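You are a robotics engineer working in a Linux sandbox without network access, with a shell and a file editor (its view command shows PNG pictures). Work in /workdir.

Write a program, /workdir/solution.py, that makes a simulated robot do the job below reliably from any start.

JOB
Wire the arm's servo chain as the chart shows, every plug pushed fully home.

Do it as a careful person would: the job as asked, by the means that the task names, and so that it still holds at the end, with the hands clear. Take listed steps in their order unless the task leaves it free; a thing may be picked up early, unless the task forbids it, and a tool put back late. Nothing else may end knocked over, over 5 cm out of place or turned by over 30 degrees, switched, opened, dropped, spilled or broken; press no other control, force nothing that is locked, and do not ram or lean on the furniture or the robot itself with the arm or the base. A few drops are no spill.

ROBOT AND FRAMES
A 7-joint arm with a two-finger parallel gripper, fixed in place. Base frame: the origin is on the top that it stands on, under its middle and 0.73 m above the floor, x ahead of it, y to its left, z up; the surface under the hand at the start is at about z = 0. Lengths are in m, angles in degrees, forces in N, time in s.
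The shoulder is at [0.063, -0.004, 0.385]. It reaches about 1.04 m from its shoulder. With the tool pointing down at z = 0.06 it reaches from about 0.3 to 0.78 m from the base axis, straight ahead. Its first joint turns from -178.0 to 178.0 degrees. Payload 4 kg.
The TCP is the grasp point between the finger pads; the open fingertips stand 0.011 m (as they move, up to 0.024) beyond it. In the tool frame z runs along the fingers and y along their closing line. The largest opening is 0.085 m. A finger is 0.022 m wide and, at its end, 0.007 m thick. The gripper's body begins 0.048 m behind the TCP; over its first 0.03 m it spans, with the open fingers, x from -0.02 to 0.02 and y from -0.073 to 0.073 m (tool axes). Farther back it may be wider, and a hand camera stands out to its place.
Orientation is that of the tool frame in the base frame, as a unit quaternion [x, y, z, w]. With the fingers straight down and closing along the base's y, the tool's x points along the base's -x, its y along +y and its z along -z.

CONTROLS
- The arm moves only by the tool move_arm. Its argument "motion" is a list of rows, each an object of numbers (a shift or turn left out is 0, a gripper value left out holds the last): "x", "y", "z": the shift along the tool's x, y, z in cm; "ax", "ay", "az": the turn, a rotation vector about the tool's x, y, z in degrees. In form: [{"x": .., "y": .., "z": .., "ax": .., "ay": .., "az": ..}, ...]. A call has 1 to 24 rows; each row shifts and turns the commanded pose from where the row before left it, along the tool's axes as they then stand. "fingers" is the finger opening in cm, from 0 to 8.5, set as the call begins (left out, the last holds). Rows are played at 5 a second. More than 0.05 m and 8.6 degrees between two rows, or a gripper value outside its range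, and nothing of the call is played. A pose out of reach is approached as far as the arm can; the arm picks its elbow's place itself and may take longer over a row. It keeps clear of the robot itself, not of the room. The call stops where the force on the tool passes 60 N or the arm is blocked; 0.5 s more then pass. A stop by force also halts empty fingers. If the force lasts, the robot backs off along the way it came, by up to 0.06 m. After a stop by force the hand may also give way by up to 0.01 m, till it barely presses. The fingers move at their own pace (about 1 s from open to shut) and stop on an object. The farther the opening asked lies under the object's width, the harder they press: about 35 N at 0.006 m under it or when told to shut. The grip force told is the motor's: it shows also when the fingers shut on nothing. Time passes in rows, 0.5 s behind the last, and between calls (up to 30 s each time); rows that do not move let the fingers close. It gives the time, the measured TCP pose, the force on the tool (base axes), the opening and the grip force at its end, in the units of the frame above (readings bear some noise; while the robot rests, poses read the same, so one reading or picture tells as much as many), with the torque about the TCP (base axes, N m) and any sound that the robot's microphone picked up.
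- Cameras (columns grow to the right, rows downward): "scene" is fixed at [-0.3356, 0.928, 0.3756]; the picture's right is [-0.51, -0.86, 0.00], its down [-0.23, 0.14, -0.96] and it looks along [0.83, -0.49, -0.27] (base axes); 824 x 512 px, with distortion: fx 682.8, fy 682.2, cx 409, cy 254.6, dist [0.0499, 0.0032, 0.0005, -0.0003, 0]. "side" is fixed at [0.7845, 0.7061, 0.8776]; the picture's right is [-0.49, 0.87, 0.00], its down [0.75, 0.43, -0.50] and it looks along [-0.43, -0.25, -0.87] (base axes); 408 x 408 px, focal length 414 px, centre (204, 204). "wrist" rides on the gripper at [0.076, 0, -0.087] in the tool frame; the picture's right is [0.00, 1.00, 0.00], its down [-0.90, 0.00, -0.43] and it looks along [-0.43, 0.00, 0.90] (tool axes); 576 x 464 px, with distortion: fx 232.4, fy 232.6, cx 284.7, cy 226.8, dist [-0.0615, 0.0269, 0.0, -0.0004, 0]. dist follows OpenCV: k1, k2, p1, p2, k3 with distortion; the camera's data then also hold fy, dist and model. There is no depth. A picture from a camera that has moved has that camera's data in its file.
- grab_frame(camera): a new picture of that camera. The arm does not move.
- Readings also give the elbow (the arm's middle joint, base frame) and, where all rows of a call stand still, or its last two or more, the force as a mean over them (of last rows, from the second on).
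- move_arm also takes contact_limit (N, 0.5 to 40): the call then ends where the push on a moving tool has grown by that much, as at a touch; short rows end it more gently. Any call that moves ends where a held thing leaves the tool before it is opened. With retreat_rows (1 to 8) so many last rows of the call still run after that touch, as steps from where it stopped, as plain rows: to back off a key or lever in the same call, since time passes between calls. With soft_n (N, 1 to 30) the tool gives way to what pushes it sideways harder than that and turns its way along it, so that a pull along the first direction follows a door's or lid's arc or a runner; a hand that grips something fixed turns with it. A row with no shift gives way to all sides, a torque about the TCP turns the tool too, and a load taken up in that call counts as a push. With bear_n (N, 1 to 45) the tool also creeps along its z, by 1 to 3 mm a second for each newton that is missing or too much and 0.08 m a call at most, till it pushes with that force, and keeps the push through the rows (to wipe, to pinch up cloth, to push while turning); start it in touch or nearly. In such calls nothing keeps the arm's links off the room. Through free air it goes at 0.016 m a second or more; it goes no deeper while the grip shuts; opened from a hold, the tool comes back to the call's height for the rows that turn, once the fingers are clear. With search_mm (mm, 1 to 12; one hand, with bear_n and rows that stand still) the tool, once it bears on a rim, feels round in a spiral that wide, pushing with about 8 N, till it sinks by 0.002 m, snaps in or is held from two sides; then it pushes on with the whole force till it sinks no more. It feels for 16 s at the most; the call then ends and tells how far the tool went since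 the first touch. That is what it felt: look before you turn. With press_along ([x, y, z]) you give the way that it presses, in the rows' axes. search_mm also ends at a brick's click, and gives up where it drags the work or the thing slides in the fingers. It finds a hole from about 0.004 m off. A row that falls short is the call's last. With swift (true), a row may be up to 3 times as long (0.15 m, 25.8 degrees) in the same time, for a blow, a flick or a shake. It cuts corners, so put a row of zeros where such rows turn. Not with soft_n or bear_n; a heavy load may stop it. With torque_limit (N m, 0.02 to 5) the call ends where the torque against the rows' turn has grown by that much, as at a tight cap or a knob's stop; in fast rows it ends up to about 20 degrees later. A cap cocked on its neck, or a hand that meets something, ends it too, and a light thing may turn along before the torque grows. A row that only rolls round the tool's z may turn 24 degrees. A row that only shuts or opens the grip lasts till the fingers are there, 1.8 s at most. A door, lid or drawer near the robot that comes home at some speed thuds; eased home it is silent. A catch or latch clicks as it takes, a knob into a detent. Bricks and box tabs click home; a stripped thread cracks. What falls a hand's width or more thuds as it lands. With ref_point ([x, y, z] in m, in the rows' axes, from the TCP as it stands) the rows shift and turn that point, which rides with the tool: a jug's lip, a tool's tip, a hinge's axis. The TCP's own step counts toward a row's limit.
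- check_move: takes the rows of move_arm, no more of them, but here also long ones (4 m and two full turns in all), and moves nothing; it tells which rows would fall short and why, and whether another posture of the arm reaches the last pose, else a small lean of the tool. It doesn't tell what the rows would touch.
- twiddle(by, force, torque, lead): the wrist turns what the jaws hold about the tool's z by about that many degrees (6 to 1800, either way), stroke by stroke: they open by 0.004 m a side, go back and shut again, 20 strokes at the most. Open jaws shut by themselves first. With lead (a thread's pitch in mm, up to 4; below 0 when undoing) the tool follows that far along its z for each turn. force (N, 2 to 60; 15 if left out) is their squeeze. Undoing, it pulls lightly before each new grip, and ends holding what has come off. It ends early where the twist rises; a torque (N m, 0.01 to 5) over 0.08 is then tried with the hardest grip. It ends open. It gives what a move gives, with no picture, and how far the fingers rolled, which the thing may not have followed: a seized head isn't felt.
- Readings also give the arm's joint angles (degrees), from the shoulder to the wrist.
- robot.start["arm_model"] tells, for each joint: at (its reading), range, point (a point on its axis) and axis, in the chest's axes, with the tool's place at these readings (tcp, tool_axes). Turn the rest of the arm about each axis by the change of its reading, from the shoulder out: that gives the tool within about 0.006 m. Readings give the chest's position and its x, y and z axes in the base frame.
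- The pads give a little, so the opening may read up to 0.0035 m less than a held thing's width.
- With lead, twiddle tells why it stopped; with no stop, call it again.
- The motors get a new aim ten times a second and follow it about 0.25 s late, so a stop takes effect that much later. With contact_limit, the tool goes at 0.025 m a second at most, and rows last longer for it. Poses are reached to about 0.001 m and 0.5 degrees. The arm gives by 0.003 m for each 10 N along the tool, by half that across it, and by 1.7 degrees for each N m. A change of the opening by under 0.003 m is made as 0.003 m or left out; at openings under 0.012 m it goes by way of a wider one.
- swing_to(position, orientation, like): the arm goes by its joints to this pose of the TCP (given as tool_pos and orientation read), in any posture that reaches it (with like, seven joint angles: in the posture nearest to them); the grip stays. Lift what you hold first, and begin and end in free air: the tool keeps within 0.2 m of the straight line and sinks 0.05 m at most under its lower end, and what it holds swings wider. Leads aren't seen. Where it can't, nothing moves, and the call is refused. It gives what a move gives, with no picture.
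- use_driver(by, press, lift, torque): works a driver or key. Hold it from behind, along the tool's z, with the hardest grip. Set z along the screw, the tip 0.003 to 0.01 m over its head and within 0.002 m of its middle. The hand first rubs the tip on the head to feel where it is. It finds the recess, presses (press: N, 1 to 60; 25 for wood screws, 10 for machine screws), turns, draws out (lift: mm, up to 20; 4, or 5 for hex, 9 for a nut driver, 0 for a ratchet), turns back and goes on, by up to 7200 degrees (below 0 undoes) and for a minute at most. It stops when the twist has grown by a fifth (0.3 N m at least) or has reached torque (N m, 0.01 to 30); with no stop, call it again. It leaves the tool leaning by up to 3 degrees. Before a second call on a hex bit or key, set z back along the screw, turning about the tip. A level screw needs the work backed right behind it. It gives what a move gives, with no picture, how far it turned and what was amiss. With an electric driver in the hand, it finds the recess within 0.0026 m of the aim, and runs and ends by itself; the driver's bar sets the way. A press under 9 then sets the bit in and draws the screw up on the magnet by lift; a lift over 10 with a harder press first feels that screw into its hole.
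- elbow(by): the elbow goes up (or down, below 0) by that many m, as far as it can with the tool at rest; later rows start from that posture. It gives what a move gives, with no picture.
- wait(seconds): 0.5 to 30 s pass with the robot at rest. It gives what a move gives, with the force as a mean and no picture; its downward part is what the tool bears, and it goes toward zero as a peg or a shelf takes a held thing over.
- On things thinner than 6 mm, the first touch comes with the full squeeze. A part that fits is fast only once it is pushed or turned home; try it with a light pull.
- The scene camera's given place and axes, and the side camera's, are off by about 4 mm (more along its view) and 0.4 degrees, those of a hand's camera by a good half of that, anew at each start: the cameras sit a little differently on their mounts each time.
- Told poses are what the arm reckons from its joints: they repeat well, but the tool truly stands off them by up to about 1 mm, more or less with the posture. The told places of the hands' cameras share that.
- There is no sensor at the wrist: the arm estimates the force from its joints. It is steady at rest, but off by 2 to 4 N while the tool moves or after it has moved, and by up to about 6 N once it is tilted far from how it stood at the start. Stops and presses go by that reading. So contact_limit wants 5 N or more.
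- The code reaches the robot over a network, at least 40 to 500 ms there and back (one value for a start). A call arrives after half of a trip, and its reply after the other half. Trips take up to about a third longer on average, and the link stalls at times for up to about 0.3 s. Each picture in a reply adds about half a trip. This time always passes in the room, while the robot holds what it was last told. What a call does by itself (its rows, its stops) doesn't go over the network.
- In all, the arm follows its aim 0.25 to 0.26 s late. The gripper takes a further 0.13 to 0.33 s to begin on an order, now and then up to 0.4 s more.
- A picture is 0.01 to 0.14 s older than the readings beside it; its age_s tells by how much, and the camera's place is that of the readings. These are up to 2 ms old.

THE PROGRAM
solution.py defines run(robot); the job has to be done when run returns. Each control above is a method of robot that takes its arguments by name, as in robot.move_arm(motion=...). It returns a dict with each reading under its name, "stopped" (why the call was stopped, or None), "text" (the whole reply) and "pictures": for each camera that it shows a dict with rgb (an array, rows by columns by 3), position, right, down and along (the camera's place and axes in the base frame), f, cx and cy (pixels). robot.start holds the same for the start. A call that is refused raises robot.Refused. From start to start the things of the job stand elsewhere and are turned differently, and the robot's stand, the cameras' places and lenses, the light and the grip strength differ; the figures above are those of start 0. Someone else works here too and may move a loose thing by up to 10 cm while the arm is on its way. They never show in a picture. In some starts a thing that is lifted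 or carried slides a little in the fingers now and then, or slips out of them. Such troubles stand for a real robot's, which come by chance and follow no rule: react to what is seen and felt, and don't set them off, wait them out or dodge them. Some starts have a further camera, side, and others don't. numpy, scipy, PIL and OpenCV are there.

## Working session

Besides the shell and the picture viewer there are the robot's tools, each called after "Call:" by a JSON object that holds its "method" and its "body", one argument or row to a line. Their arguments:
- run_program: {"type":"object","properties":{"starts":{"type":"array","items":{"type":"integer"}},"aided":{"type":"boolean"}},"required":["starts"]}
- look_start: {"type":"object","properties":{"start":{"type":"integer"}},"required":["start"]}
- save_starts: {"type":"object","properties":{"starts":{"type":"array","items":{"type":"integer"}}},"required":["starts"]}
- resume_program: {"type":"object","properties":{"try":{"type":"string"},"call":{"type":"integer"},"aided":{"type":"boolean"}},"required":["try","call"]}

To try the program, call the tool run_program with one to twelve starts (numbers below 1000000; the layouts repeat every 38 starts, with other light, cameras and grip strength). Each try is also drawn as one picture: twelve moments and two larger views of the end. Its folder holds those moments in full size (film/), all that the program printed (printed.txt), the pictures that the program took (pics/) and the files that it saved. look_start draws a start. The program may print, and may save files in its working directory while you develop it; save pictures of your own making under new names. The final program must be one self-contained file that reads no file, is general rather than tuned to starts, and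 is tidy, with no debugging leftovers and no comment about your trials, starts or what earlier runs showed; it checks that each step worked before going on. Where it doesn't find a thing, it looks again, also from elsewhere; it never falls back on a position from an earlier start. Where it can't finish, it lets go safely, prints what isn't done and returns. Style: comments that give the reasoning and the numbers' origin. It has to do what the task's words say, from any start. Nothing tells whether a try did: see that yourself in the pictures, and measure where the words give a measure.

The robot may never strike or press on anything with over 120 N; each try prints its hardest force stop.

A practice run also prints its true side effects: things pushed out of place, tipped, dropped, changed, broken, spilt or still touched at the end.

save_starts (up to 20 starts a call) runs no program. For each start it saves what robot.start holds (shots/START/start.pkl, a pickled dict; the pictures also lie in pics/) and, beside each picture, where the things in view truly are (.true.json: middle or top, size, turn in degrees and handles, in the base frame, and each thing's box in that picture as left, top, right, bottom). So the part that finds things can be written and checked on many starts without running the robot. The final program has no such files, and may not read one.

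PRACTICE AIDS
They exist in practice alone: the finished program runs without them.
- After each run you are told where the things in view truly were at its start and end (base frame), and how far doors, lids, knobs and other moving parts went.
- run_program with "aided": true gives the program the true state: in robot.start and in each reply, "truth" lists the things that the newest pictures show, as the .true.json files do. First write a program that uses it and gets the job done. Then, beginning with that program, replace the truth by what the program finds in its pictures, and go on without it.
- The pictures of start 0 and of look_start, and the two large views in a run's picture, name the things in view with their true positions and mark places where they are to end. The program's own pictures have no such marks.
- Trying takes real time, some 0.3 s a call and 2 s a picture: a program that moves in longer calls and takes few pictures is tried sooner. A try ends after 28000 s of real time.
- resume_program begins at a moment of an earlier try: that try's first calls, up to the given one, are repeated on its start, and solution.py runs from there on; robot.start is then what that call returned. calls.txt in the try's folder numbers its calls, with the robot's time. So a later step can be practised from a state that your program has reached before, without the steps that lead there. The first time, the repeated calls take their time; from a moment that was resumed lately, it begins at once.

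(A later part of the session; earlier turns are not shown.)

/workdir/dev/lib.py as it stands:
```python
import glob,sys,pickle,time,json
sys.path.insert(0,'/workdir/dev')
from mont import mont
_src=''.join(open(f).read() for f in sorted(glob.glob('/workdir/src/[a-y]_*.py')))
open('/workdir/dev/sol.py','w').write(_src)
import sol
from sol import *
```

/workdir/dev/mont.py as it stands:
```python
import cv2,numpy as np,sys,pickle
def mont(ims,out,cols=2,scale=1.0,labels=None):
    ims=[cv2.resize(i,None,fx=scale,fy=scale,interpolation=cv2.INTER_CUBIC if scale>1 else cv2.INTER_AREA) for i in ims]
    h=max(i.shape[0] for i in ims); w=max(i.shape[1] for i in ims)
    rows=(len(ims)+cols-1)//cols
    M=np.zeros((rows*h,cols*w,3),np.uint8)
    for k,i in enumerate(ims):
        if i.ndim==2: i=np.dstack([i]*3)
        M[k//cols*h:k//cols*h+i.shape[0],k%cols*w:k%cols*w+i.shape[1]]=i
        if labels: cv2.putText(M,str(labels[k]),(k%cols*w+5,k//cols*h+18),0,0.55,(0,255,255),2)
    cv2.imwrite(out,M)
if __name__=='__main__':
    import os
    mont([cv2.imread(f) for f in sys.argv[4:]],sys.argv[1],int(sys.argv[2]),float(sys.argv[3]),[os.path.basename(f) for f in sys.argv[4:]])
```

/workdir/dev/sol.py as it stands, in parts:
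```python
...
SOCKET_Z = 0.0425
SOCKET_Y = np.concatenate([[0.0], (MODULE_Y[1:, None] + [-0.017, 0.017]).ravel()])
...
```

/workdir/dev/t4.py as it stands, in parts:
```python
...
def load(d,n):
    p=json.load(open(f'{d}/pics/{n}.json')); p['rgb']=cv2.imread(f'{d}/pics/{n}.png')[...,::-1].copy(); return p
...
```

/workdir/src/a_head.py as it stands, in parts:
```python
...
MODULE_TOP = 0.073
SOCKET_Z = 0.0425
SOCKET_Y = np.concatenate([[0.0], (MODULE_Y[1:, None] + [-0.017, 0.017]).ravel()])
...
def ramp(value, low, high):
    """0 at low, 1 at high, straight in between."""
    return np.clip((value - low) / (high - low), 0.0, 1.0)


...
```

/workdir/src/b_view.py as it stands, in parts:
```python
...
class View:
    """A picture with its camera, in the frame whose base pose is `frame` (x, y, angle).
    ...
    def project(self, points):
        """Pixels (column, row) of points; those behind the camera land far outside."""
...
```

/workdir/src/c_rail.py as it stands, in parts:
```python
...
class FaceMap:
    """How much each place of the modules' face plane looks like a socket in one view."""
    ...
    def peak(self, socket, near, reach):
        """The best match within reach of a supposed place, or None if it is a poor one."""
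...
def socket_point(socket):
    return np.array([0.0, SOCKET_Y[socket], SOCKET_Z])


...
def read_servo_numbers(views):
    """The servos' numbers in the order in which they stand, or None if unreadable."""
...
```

Call:
{"method": "run_program", "body": {
  "starts": [0,3,6,9,16,23,29,33],
  "aided": true
}}

```text
start 0: the program ran to its end; ended at 29 s after 23 calls; force stops 0; side effects: none; picture: runs/009_start0/film.png
truly, at the start (base frame, m): power lead middle [0.614, 0.551, 0.003]; power plug middle [0.598, 0.446, 0.008], turned 158.0 degrees; power plug middle [0.553, 0.464, 0.008], turned 158.0 degrees; bus lead middle [0.427, 0.568, 0.003]; bus plug middle [0.458, 0.465, 0.008], turned -176.0 degrees; bus plug middle [0.41, 0.462, 0.008], turned -176.0 degrees; bus lead middle [0.328, 0.503, 0.003]; bus plug middle [0.357, 0.399, 0.008], turned -177.0 degrees; bus plug middle [0.309, 0.397, 0.008], turned -177.0 degrees; bus lead middle [0.181, 0.55, 0.004]; bus plug middle [0.208, 0.446, 0.008], turned -178.0 degrees; bus plug middle [0.159, 0.444, 0.008], turned -179.0 degrees; bus lead middle [0.137, 0.473, 0.003]; bus plug middle [0.192, 0.38, 0.008], turned -164.0 degrees; bus plug middle [0.146, 0.366, 0.008], turned -162.0 degrees; wiring chart middle [0.345, 0.107, 0.133], turned 169.0 degrees
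truly, at the end (base frame, m): power lead middle [0.614, 0.551, 0.003]; power plug middle [0.598, 0.446, 0.008], turned 158.0 degrees; power plug middle [0.553, 0.464, 0.008], turned 158.0 degrees; bus lead middle [0.427, 0.568, 0.003]; bus plug middle [0.458, 0.465, 0.008], turned -176.0 degrees; bus plug middle [0.41, 0.462, 0.008], turned -176.0 degrees; bus lead middle [0.328, 0.503, 0.003]; bus plug middle [0.357, 0.399, 0.008], turned -177.0 degrees; bus plug middle [0.309, 0.397, 0.008], turned -177.0 degrees; bus lead middle [0.181, 0.55, 0.004]; bus plug middle [0.208, 0.446, 0.008], turned -178.0 degrees; bus plug middle [0.159, 0.444, 0.008], turned -179.0 degrees; bus lead middle [0.137, 0.473, 0.003]; bus plug middle [0.192, 0.38, 0.008], turned -164.0 degrees; bus plug middle [0.146, 0.366, 0.008], turned -162.0 degrees; target cube middle [0.79, 0.369, 0.016], turned -174.0 degrees

start 3: the program ran to its end; ended at 37 s after 24 calls; force stops 0; side effects: none; picture: runs/009_start3/film.png
truly, at the start (base frame, m): power lead middle [0.697, -0.078, 0.003]; power plug middle [0.592, -0.067, 0.008], turned 71.0 degrees; power plug middle [0.607, -0.022, 0.008], turned 71.0 degrees; bus lead middle [0.675, 0.035, 0.003]; bus plug middle [0.572, 0.063, 0.008], turned 62.0 degrees; bus plug middle [0.594, 0.105, 0.008], turned 62.0 degrees; bus lead middle [0.569, 0.157, 0.003]; bus plug middle [0.462, 0.16, 0.008], turned 75.0 degrees; bus plug middle [0.474, 0.206, 0.008], turned 75.0 degrees; bus lead middle [0.578, 0.354, 0.003]; bus plug middle [0.497, 0.284, 0.008], turned 118.0 degrees; bus plug middle [0.474, 0.326, 0.008], turned 118.0 degrees; bus lead middle [0.599, 0.431, 0.003]; bus plug middle [0.496, 0.4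, 0.008], turned 93.0 degrees; bus plug middle [0.493, 0.448, 0.008], turned 93.0 degrees; wiring chart middle [0.239, 0.264, 0.133], turned 86.0 degrees
truly, at the end (base frame, m): power lead middle [0.697, -0.078, 0.003]; power plug middle [0.592, -0.067, 0.008], turned 71.0 degrees; power plug middle [0.607, -0.022, 0.008], turned 71.0 degrees; bus lead middle [0.675, 0.035, 0.003]; bus plug middle [0.572, 0.063, 0.008], turned 62.0 degrees; bus plug middle [0.594, 0.105, 0.008], turned 62.0 degrees; bus lead middle [0.569, 0.157, 0.003]; bus plug middle [0.462, 0.16, 0.008], turned 75.0 degrees; bus plug middle [0.474, 0.206, 0.008], turned 75.0 degrees; bus lead middle [0.578, 0.354, 0.003]; bus plug middle [0.497, 0.284, 0.008], turned 118.0 degrees; bus plug middle [0.474, 0.326, 0.008], turned 118.0 degrees; bus lead middle [0.599, 0.431, 0.003]; bus plug middle [0.496, 0.4, 0.008], turned 93.0 degrees; bus plug middle [0.493, 0.448, 0.008], turned 93.0 degrees; target cube middle [0.469, -0.29, 0.016], turned 96.0 degrees

start 6: the program ran to its end; ended at 40 s after 23 calls; force stops 0; side effects: none; picture: runs/009_start6/film.png
truly, at the start (base frame, m): power lead middle [0.627, 0.515, 0.003]; power plug middle [0.646, 0.411, 0.008], turned 178.0 degrees; power plug middle [0.598, 0.413, 0.008], turned 178.0 degrees; bus lead middle [0.465, 0.505, 0.003]; bus plug middle [0.457, 0.398, 0.008], turned 163.0 degrees; bus plug middle [0.411, 0.413, 0.008], turned 163.0 degrees; bus lead middle [0.322, 0.479, 0.003]; bus plug middle [0.358, 0.378, 0.008], turned -173.0 degrees; bus plug middle [0.31, 0.373, 0.008], turned -173.0 degrees; bus lead middle [0.203, 0.516, 0.003]; bus plug middle [0.246, 0.418, 0.008], turned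 -169.0 degrees; bus plug middle [0.199, 0.409, 0.008], turned -169.0 degrees; bus lead middle [0.128, 0.572, 0.003]; bus plug middle [0.152, 0.467, 0.008], turned -180.0 degrees; bus plug middle [0.104, 0.467, 0.008], turned -180.0 degrees; board spacer middle [-0.135, 0.46, 0.008], turned 90.0 degrees
truly, at the end (base frame, m): power lead middle [0.627, 0.515, 0.003]; power plug middle [0.646, 0.411, 0.008], turned 178.0 degrees; power plug middle [0.598, 0.413, 0.008], turned 178.0 degrees; bus lead middle [0.465, 0.505, 0.003]; bus plug middle [0.457, 0.398, 0.008], turned 163.0 degrees; bus plug middle [0.411, 0.413, 0.008], turned 163.0 degrees; bus lead middle [0.322, 0.479, 0.003]; bus plug middle [0.358, 0.378, 0.008], turned -173.0 degrees; bus plug middle [0.31, 0.373, 0.008], turned -173.0 degrees; bus lead middle [0.203, 0.516, 0.003]; bus plug middle [0.246, 0.418, 0.008], turned -169.0 degrees; bus plug middle [0.199, 0.409, 0.008], turned -169.0 degrees; bus lead middle [0.128, 0.572, 0.003]; bus plug middle [0.152, 0.467, 0.008], turned -180.0 degrees; bus plug middle [0.104, 0.467, 0.008], turned -180.0 degrees; target cube middle [0.79, 0.369, 0.016], turned -174.0 degrees

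start 9: the program ran to its end; ended at 32 s after 23 calls; force stops 0; side effects: none; picture: runs/009_start9/film.png
truly, at the start (base frame, m): power lead middle [0.6, 0.594, 0.003]; power plug middle [0.61, 0.488, 0.008], turned 172.0 degrees; power plug middle [0.563, 0.495, 0.008], turned 172.0 degrees; bus lead middle [0.475, 0.516, 0.003]; bus plug middle [0.485, 0.409, 0.008], turned 173.0 degrees; bus plug middle [0.438, 0.415, 0.008], turned 173.0 degrees; bus lead middle [0.382, 0.507, 0.003]; bus plug middle [0.368, 0.4, 0.008], turned 159.0 degrees; bus plug middle [0.323, 0.417, 0.008], turned 160.0 degrees; bus lead middle [0.15, 0.536, 0.003]; bus plug middle [0.199, 0.441, 0.008], turned -166.0 degrees; bus plug middle [0.153, 0.429, 0.008], turned -166.0 degrees; bus lead middle [-0.013, 0.516, 0.003]; bus plug middle [0.067, 0.444, 0.008], turned -145.0 degrees; bus plug middle [0.027, 0.417, 0.008], turned -145.0 degrees; ballast slug middle [-0.135, 0.395, 0.015], turned 90.0 degrees
truly, at the end (base frame, m): power lead middle [0.6, 0.594, 0.003]; power plug middle [0.61, 0.488, 0.008], turned 172.0 degrees; power plug middle [0.563, 0.495, 0.008], turned 172.0 degrees; bus lead middle [0.475, 0.516, 0.003]; bus plug middle [0.485, 0.409, 0.008], turned 173.0 degrees; bus plug middle [0.438, 0.415, 0.008], turned 173.0 degrees; bus lead middle [0.382, 0.507, 0.003]; bus plug middle [0.368, 0.4, 0.008], turned 159.0 degrees; bus plug middle [0.323, 0.417, 0.008], turned 160.0 degrees; bus lead middle [0.15, 0.536, 0.003]; bus plug middle [0.199, 0.441, 0.008], turned -166.0 degrees; bus plug middle [0.153, 0.429, 0.008], turned -166.0 degrees; bus lead middle [-0.013, 0.516, 0.003]; bus plug middle [0.067, 0.444, 0.008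], turned -145.0 degrees; bus plug middle [0.027, 0.417, 0.008], turned -145.0 degrees; target cube middle [0.79, 0.369, 0.016], turned -174.0 degrees

start 16: the program ran to its end; ended at 32 s after 24 calls; force stops 0; side effects: none; picture: runs/009_start16/film.png
truly, at the start (base frame, m): power lead middle [0.869, -0.054, 0.003]; power plug middle [0.847, -0.158, 0.008], turned 155.0 degrees; power plug middle [0.804, -0.137, 0.008], turned 154.0 degrees; bus lead middle [0.86, 0.029, 0.004]; bus plug middle [0.774, -0.037, 0.008], turned 116.0 degrees; bus plug middle [0.762, -0.007, 0.008], turned 123.0 degrees; bus lead middle [0.792, 0.104, 0.003]; bus plug middle [0.696, 0.056, 0.008], turned 104.0 degrees; bus plug middle [0.684, 0.102, 0.008], turned 104.0 degrees; bus lead middle [0.631, 0.238, 0.003]; bus plug middle [0.6, 0.135, 0.008], turned 150.0 degrees; bus plug middle [0.558, 0.159, 0.008], turned 150.0 degrees; bus lead middle [0.541, 0.363, 0.003]; bus plug middle [0.507, 0.262, 0.008], turned 148.0 degrees; bus plug middle [0.466, 0.287, 0.008], turned 148.0 degrees; wiring chart middle [0.437, -0.171, 0.133], turned 139.0 degrees
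truly, at the end (base frame, m): power lead middle [0.869, -0.054, 0.003]; power plug middle [0.847, -0.158, 0.008], turned 155.0 degrees; power plug middle [0.804, -0.137, 0.008], turned 154.0 degrees; bus lead middle [0.86, 0.029, 0.004]; bus plug middle [0.774, -0.037, 0.008], turned 116.0 degrees; bus plug middle [0.762, -0.007, 0.008], turned 123.0 degrees; bus lead middle [0.792, 0.104, 0.003]; bus plug middle [0.696, 0.056, 0.008], turned 104.0 degrees; bus plug middle [0.684, 0.102, 0.008], turned 104.0 degrees; bus lead middle [0.631, 0.238, 0.003]; bus plug middle [0.6, 0.135, 0.008], turned 150.0 degrees; bus plug middle [0.558, 0.159, 0.008], turned 150.0 degrees; bus lead middle [0.541, 0.363, 0.003]; bus plug middle [0.507, 0.262, 0.008], turned 148.0 degrees; bus plug middle [0.466, 0.287, 0.008], turned 148.0 degrees; target cube middle [0.961, -0.298, 0.016], turned 141.0 degrees

start 23: the program ran to its end; ended at 30 s after 23 calls; force stops 0; side effects: none; picture: runs/009_start23/film.png
truly, at the start (base frame, m): power lead middle [0.401, -0.401, 0.003]; power plug middle [0.335, -0.319, 0.008], turned 25.0 degrees; power plug middle [0.379, -0.298, 0.008], turned 25.0 degrees; bus lead middle [0.47, -0.314, 0.003]; bus plug middle [0.399, -0.234, 0.008], turned 29.0 degrees; bus plug middle [0.441, -0.211, 0.008], turned 29.0 degrees; bus lead middle [0.593, -0.097, 0.003]; bus plug middle [0.487, -0.078, 0.008], turned 67.0 degrees; bus plug middle [0.506, -0.034, 0.008], turned 67.0 degrees; bus lead middle [0.651, -0.019, 0.003]; bus plug middle [0.55, 0.019, 0.008], turned 56.0 degrees; bus plug middle [0.577, 0.059, 0.008], turned 56.0 degrees; bus lead middle [0.697, 0.038, 0.003]; bus plug middle [0.608,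 0.098, 0.008], turned 43.0 degrees; bus plug middle [0.644, 0.131, 0.008], turned 43.0 degrees; target cube middle [0.189, -0.457, 0.016], turned 42.0 degrees
truly, at the end (base frame, m): power lead middle [0.401, -0.401, 0.003]; power plug middle [0.335, -0.319, 0.008], turned 25.0 degrees; power plug middle [0.379, -0.298, 0.008], turned 25.0 degrees; bus lead middle [0.47, -0.314, 0.003]; bus plug middle [0.399, -0.234, 0.008], turned 29.0 degrees; bus plug middle [0.441, -0.211, 0.008], turned 29.0 degrees; bus lead middle [0.593, -0.097, 0.003]; bus plug middle [0.487, -0.078, 0.008], turned 67.0 degrees; bus plug middle [0.506, -0.034, 0.008], turned 67.0 degrees; bus lead middle [0.651, -0.019, 0.003]; bus plug middle [0.55, 0.019, 0.008], turned 56.0 degrees; bus plug middle [0.577, 0.059, 0.008], turned 56.0 degrees; bus lead middle [0.697, 0.038, 0.003]; bus plug middle [0.608, 0.098, 0.008], turned 43.0 degrees; bus plug middle [0.644, 0.131, 0.008], turned 43.0 degrees; target cube middle [0.127, -0.395, 0.016], turned 51.0 degrees

start 29: the program ran to its end; ended at 36 s after 23 calls; force stops 0; side effects: none; picture: runs/009_start29/film.png
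truly, at the start (base frame, m): power lead middle [0.537, 0.701, 0.003]; power plug middle [0.571, 0.603, 0.008], turned 180.0 degrees; power plug middle [0.521, 0.595, 0.008], turned -172.0 degrees; bus lead middle [0.526, 0.611, 0.003]; bus plug middle [0.521, 0.503, 0.008], turned 164.0 degrees; bus plug middle [0.475, 0.516, 0.008], turned 165.0 degrees; bus lead middle [0.312, 0.599, 0.003]; bus plug middle [0.339, 0.506, 0.008], turned -160.0 degrees; bus plug middle [0.294, 0.489, 0.008], turned -160.0 degrees; bus lead middle [0.269, 0.664, 0.003]; bus plug middle [0.256, 0.557, 0.008], turned 160.0 degrees; bus plug middle [0.211, 0.573, 0.008], turned 160.0 degrees; bus lead middle [0.164, 0.565, 0.003]; bus plug middle [0.198, 0.463, 0.008], turned -174.0 degrees; bus plug middle [0.151, 0.459, 0.008], turned -174.0 degrees; ballast slug middle [-0.135, 0.495, 0.015], turned 90.0 degrees
truly, at the end (base frame, m): power lead middle [0.537, 0.701, 0.003]; power plug middle [0.571, 0.603, 0.008], turned 180.0 degrees; power plug middle [0.521, 0.595, 0.008], turned -172.0 degrees; bus lead middle [0.526, 0.611, 0.003]; bus plug middle [0.521, 0.503, 0.008], turned 164.0 degrees; bus plug middle [0.475, 0.516, 0.008], turned 165.0 degrees; bus lead middle [0.312, 0.599, 0.003]; bus plug middle [0.339, 0.506, 0.008], turned -160.0 degrees; bus plug middle [0.294, 0.489, 0.008], turned -160.0 degrees; bus lead middle [0.269, 0.664, 0.003]; bus plug middle [0.256, 0.557, 0.008], turned 160.0 degrees; bus plug middle [0.211, 0.573, 0.008], turned 160.0 degrees; bus lead middle [0.164, 0.565, 0.003]; bus plug middle [0.198, 0.463, 0.008], turned -174.0 degrees; bus plug middle [0.151, 0.459, 0.008], turned -174.0 degrees; wiring chart middle [0.414, 0.226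, 0.133], turned 173.0 degrees

start 33: the program ran to its end; ended at 32 s after 23 calls; force stops 0; side effects: none; picture: runs/009_start33/film.png
truly, at the start (base frame, m): power lead middle [0.638, 0.529, 0.003]; power plug middle [0.626, 0.424, 0.008], turned 161.0 degrees; power plug middle [0.581, 0.44, 0.008], turned 161.0 degrees; bus lead middle [0.523, 0.476, 0.003]; bus plug middle [0.488, 0.375, 0.008], turned 148.0 degrees; bus plug middle [0.447, 0.4, 0.008], turned 148.0 degrees; bus lead middle [0.378, 0.5, 0.003]; bus plug middle [0.342, 0.399, 0.008], turned 148.0 degrees; bus plug middle [0.301, 0.425, 0.008], turned 148.0 degrees; bus lead middle [0.231, 0.532, 0.003]; bus plug middle [0.205, 0.428, 0.008], turned 153.0 degrees; bus plug middle [0.163, 0.449, 0.008], turned 153.0 degrees; bus lead middle [0.152, 0.623, 0.002]; bus plug middle [0.152, 0.515, 0.008], turned 167.0 degrees; bus plug middle [0.105, 0.526, 0.008], turned 167.0 degrees; wiring chart middle [0.388, 0.111, 0.133], turned -168.0 degrees
truly, at the end (base frame, m): power lead middle [0.638, 0.529, 0.003]; power plug middle [0.626, 0.424, 0.008], turned 161.0 degrees; power plug middle [0.581, 0.44, 0.008], turned 161.0 degrees; bus lead middle [0.523, 0.476, 0.003]; bus plug middle [0.488, 0.375, 0.008], turned 148.0 degrees; bus plug middle [0.447, 0.4, 0.008], turned 148.0 degrees; bus lead middle [0.378, 0.5, 0.003]; bus plug middle [0.342, 0.399, 0.008], turned 148.0 degrees; bus plug middle [0.301, 0.425, 0.008], turned 148.0 degrees; bus lead middle [0.231, 0.532, 0.003]; bus plug middle [0.205, 0.428, 0.008], turned 153.0 degrees; bus plug middle [0.163, 0.449, 0.008], turned 153.0 degrees; bus lead middle [0.152, 0.623, 0.002]; bus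 plug middle [0.152, 0.515, 0.008], turned 167.0 degrees; bus plug middle [0.105, 0.526, 0.008], turned 167.0 degrees; wiring chart middle [0.388, 0.111, 0.133], turned -168.0 degrees
```

```bash
cd /workdir/dev && cat > t5.py <<'E'
from lib import *
logs={f.split('/')[-2]:pickle.load(open(f,'rb')) for f in sorted(glob.glob('/workdir/runs/00[89]_*/log.pkl'))}
S=[]
for n,l in logs.items():
    fr,mo=l['res']; ss=[]
    for p in l['cal']:
        f=FaceMap(View(p,fr,mo))
        pk={k:f.peak(k,socket_point(k),0.005) for k in range(11)}
        fo=[k for k in pk if pk[k] is not None]
        ss.append((dict(p,rgb=np.zeros((1,1,3))),fo,f.view.project(np.array([pk[k] for k in fo]))))
    S.append(ss)
    print(n,np.round((l['rough']-fr)*[1e3,1e3,57.3],1),np.round(fr*[1,1,57.2958],4),np.round(mo*1e3,1),[len(s[1]) for s in ss], read_servo_numbers([View(p,fr,mo) for p in l['cal']+l['sur']]))
N=len(S)
def res(u,out=False):
    Y=np.append(0,u[:10]); Z=u[10:12]; r=[];rr=[]
    P=np.column_stack([0*Y,Y,np.where(np.arange(11)<2,Z[0],Z[1])])
    for i,ss in enumerate(S):
        q=u[12+9*i:21+9*i]
        e=np.vstack([View(p,q[:3],q[3:],False).project(P[fo])-px for p,fo,px in ss])
        rr.append(np.sqrt((e**2).mean(0)))
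        r+= [3*e.ravel(),q[3:]/np.repeat([0.002,0.004],3)]
    return rr if out else np.concatenate(r)
u0=np.concatenate([SOCKET_Y[1:],[SOCKET_Z]*2]+[np.concatenate(l['res']) for l in logs.values()])
f=optimize.least_squares(res,u0,loss='soft_l1',x_scale=0.001)
print(np.round(f.x[:12]*1e3,2))
for i,r in enumerate(res(f.x,True)): q=f.x[12+9*i:21+9*i]; print(np.round(r,2),np.round(q[:3]*[1,1,57.2958],4),np.round(q[3:]*1e3,1))
print(np.round(f.x[12:].reshape(-1,9)[:,3:].mean(0)*1e3,2))
E
python t5.py
```

```text
008_start15 [10.7  9.5  0.7] [ 0.4153 -0.696   0.0304] [-0.7  1.3 -2.6  0.9 -0.8 -3.8] [5, 10, 10, 8, 6] [2, 1, 3, 4]
008_start28 [1.9 5.2 0. ] [ 0.7857 -0.1986 44.964 ] [-0.3 -0.7  3.9  2.2  3.5  1.9] [5, 8, 9, 7, 6] [2, 1, 3, 4]
008_start4 [7.3 9.6 0.7] [ 0.4147  0.0049 -0.0806] [-1.5  1.2 -3.4 -0.7  1.4  0.6] [5, 7, 9, 9, 6] [2, 1, 3, 4]
009_start0 [-7.5  7.4 -0.1] [ 0.5952  0.3159 90.0676] [ 1.6  1.6  4.2  0.3 -2.2  1. ] [5, 8, 9, 8, 6] [2, 1, 3, 4]
009_start16 [ 1.1  2.  -1.1] [ 0.7854 -0.1965 45.1331] [ 0.3  0.3 -0.3  1.5  1.4  3.1] [5, 9, 9, 9, 6] [2, 1, 3, 4]
009_start23 [ 9.6  1.2 -0.5] [ 2.270000e-01 -2.197000e-01  3.150129e+02] [ 0.2 -0.3  0.9  0.5 -1.7 -5.5] [5, 9, 9, 9, 6] [2, 1, 3, 4]
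009_start29 [-4.5  3.8 -0.7] [ 0.5952  0.4147 89.9664] [ 1.5  0.2  0.3 -1.2 -3.1 -0.2] [5, 7, 9, 8, 6] [2, 1, 3, 4]
009_start3 [ 6.4 10.6 -0.5] [ 0.4158 -0.0962 -0.1263] [-0.6  2.2 -4.8  0.3  0.8  0. ] [5, 6, 9, 7, 6] [2, 1, 3, 4]
009_start33 [-1.5  3.9 -0.3] [ 0.5954  0.3142 89.9967] [ 1.5  0.4 -0.8 -2.   3.2 -1.5] [5, 9, 9, 9, 6] [2, 1, 3, 4]
009_start6 [-5.6  9.4  1. ] [ 0.5943  0.3166 90.0291] [-0.7  1.9  4.7  0.8  3.4 -1.1] [5, 8, 9, 8, 6] [2, 1, 3, 4]
009_start9 [ 0.5  0.6 -1.2] [ 0.5962  0.3152 89.9066] [-0.5 -0.1 -4.1  0.2  0.4  6.8] [5, 6, 9, 9, 6] [2, 1, 3, 4]
[ 88.08 121.99 195.91 229.9  297.9  331.96 399.94 433.98 501.97 535.92
  41.64  41.43]
[0.49 0.33] [ 0.4151 -0.6957  0.0245] [-0.6  0.7 -2.1  1.2  0.4 -4.1]
[0.16 0.15] [ 0.7856 -0.1986 44.9657] [-0.2 -1.3  4.6  1.8  3.7  2. ]
[0.14 0.15] [ 0.4147  0.005  -0.0595] [-1.6  0.5 -2.7 -0.6  0.8  0.6]
[0.18 0.15] [ 0.5951  0.3158 90.0595] [ 1.5  0.9  4.8  0.4 -2.6  0.9]
[0.27 0.26] [ 0.7853 -0.1964 45.1297] [ 0.3 -0.3  0.3  1.2  1.4  2.8]
[0.26 0.14] [ 2.271000e-01 -2.196000e-01  3.150271e+02] [ 0.2 -1.1  1.6  0.7 -2.1 -5.7]
[0.22 0.13] [ 0.5952  0.4148 89.9844] [ 1.5 -0.6  0.9 -1.  -3.3 -0.2]
[0.15 0.15] [ 0.4158 -0.096  -0.1101] [-0.3  1.6 -4.2 -0.7  2.3  0.2]
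[0.11 0.12] [ 0.5953  0.3142 90.0082] [ 1.5 -0.3 -0.2 -2.   3.  -1.6]
[0.12 0.1 ] [ 0.5942  0.3166 90.0414] [-0.6  1.2  5.3  0.7  3.2 -1.2]
[0.2  0.22] [ 0.5961  0.3153 89.9313] [-0.5 -0.8 -3.4  0.   0.3  7. ]
[0.11 0.04 0.46 0.16 0.63 0.07]
```

```bash
cd /workdir && sed -i 's/^SOCKET_Z = 0.0425/SOCKET_Z = 0.042/' src/a_head.py && cat > src/d_plugs.py <<'E'


# ---------------------------------------------------------------------------- the plugs

def lead_evidence(view):
    """How much each pixel looks like a white lead and like the red one, from 0 to 1."""
    red, green, blue = np.moveaxis(cv2.GaussianBlur(view.rgb, (0, 0), 0.5), -1, 0)
    # Green bench and red lead are both dark in red or blue. A patch wider than any heap
    # of plugs shows the bench's own level, which shadows and the lens change slowly.
    pale = np.minimum(red, blue)
    side = 2 * int(0.022 * view.focal[0] / view.position[2]) + 1
    disc = cv2.getStructuringElement(cv2.MORPH_ELLIPSE, (side, side))
    bench = cv2.morphologyEx(cv2.medianBlur(pale, 5), cv2.MORPH_OPEN, disc)
    total = red + green + blue + 30
    redness = ramp((red - np.maximum(green, blue)) / total, 0.03, 0.17)
    whiteness = ramp((pale + 15) / (bench + 15), 1.15, 1.85) * (1 - redness)
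    return {"white": whiteness.astype(np.float32), "red": redness.astype(np.float32)}
E
cd dev && cat > t6.py <<'E'
from lib import *
logs={f.split('/')[-2]:pickle.load(open(f,'rb')) for f in sorted(glob.glob('/workdir/runs/009_*/log.pkl'))}
ims=[]
for n,l in logs.items():
    v=View(l['sur'][int(sys.argv[1])],*l['res']); e=lead_evidence(v)
    ims+=[np.clip(v.rgb[:300,:,::-1],0,255).astype(np.uint8),(np.dstack([e['white'],e['white'],np.maximum(e['white'],e['red'])])[:300]*255).astype(np.uint8)]
mont(ims,'/workdir/v/a.png',4,0.85)
E
python t6.py 3
```

```text
(no output)
```

View /workdir/v/a.png

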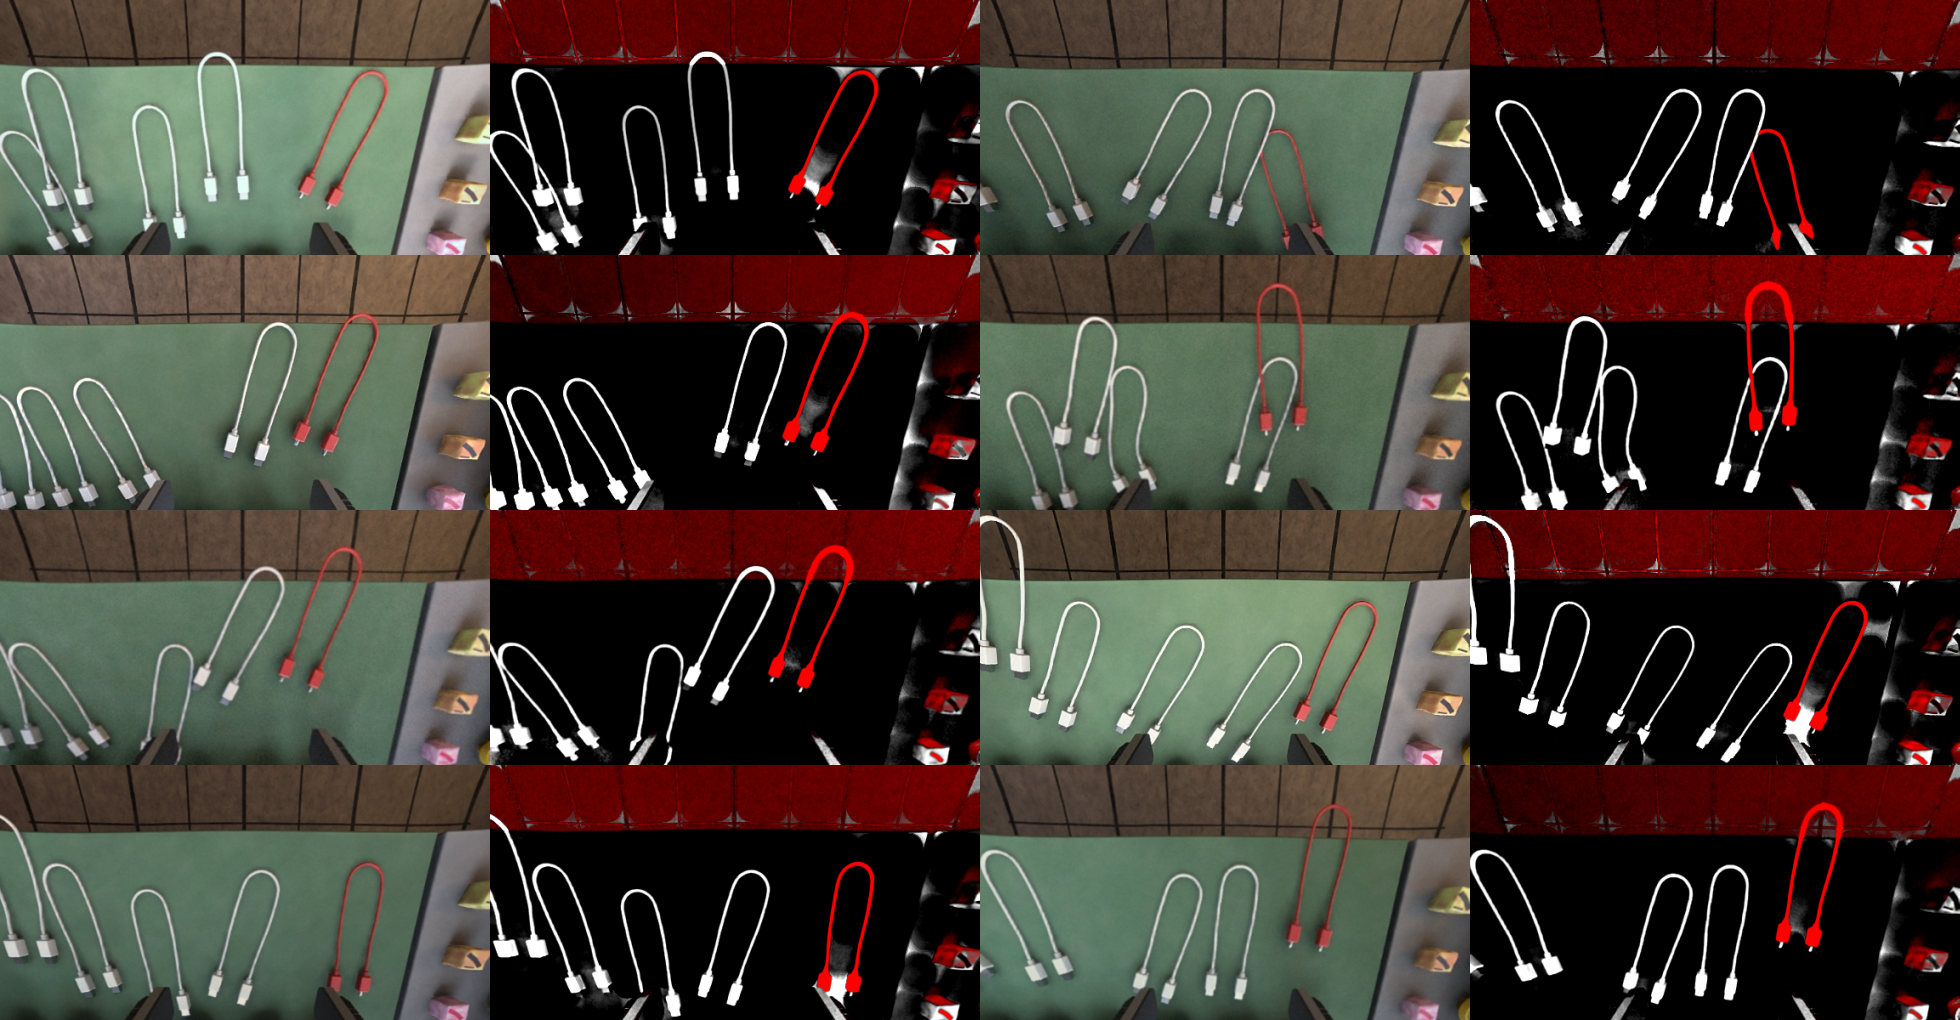

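```bash
cd /workdir && cat > src/d_plugs.py <<'E'


# ---------------------------------------------------------------------------- the plugs

def lead_evidence(view):
    """How much each pixel looks like a white lead and like the red one, from 0 to 1."""
    red, green, blue = np.moveaxis(cv2.GaussianBlur(view.rgb, (0, 0), 0.5) + 15, -1, 0)
    side = 2 * int(0.022 * view.focal[0] / view.position[2]) + 1
    disc = cv2.getStructuringElement(cv2.MORPH_ELLIPSE, (side, side))

    def ground(image):
        """The image without what is brighter than its surroundings and under 44 mm wide."""
        return cv2.morphologyEx(cv2.medianBlur(image, 5), cv2.MORPH_OPEN, disc)

    total = red + green + blue
    brighter = np.minimum(red / ground(red), blue / ground(blue))
    greenish = (green - (red + blue) / 2) / total
    reddish = (red - green) / total
    return {"white": ramp(brighter, 1.15, 1.85) * ramp(greenish, 0.07, 0.04),
            "red": ramp(reddish - ground(reddish), 0.06, 0.26) * ramp(reddish, -0.02, 0.12)}
E
cd dev && python t6.py 2 && python - <<'E'
import sys; sys.path.insert(0,'/workdir/dev')
from lib import *
logs={f.split('/')[-2]:pickle.load(open(f,'rb')) for f in sorted(glob.glob('/workdir/runs/00[89]_*/log.pkl'))}
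for n,l in logs.items():
    v=View(l['sur'][2],*l['res']); r,g,b=np.moveaxis(v.rgb[20:180,150:430]+15,-1,0); gr=(g-(r+b)/2)/(r+g+b)
    w=np.minimum(r,b)>1.6*np.median(np.minimum(r,b))
    print(n,np.round(np.percentile(gr,[30,50,90]),3),np.round(np.percentile(gr[w],[10,50,95]),3),np.median(v.rgb[20:180,150:430].reshape(-1,3),0).round(),np.percentile(v.rgb[20:180,150:430][w],80,axis=0).round())
E
```

```text
008_start15 [0.059 0.063 0.07 ] [-0.005  0.001  0.011] [78. 94. 76.] [212. 207. 200.]
008_start28 [0.063 0.066 0.071] [-0.002  0.005  0.012] [72. 90. 73.] [182. 184. 181.]
008_start4 [0.06  0.064 0.07 ] [-0.004  0.001  0.009] [74. 91. 73.] [198. 195. 194.]
009_start0 [0.06  0.064 0.07 ] [0.004 0.008 0.016] [107. 130. 104.] [237. 238. 222.]
009_start16 [0.063 0.067 0.076] [-0.003  0.001  0.013] [65. 80. 63.] [196. 191. 185.]
009_start23 [0.054 0.057 0.064] [-0.012 -0.008  0.004] [77. 95. 80.] [221. 220. 232.]
009_start29 [0.061 0.066 0.076] [-0.001  0.004  0.013] [75. 94. 74.] [210. 204. 196.]
009_start3 [0.06  0.065 0.073] [-0.004  0.003  0.012] [74. 92. 73.] [203. 196. 185.]
009_start33 [0.048 0.051 0.057] [-0.007 -0.004  0.001] [128. 149. 124.] [266. 253. 247.]
009_start6 [0.059 0.063 0.069] [0.001 0.004 0.012] [ 84. 105.  87.] [214. 208. 198.]
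009_start9 [0.052 0.055 0.061] [-0.006 -0.003  0.006] [ 87. 109.  95.] [218. 212. 210.]
```

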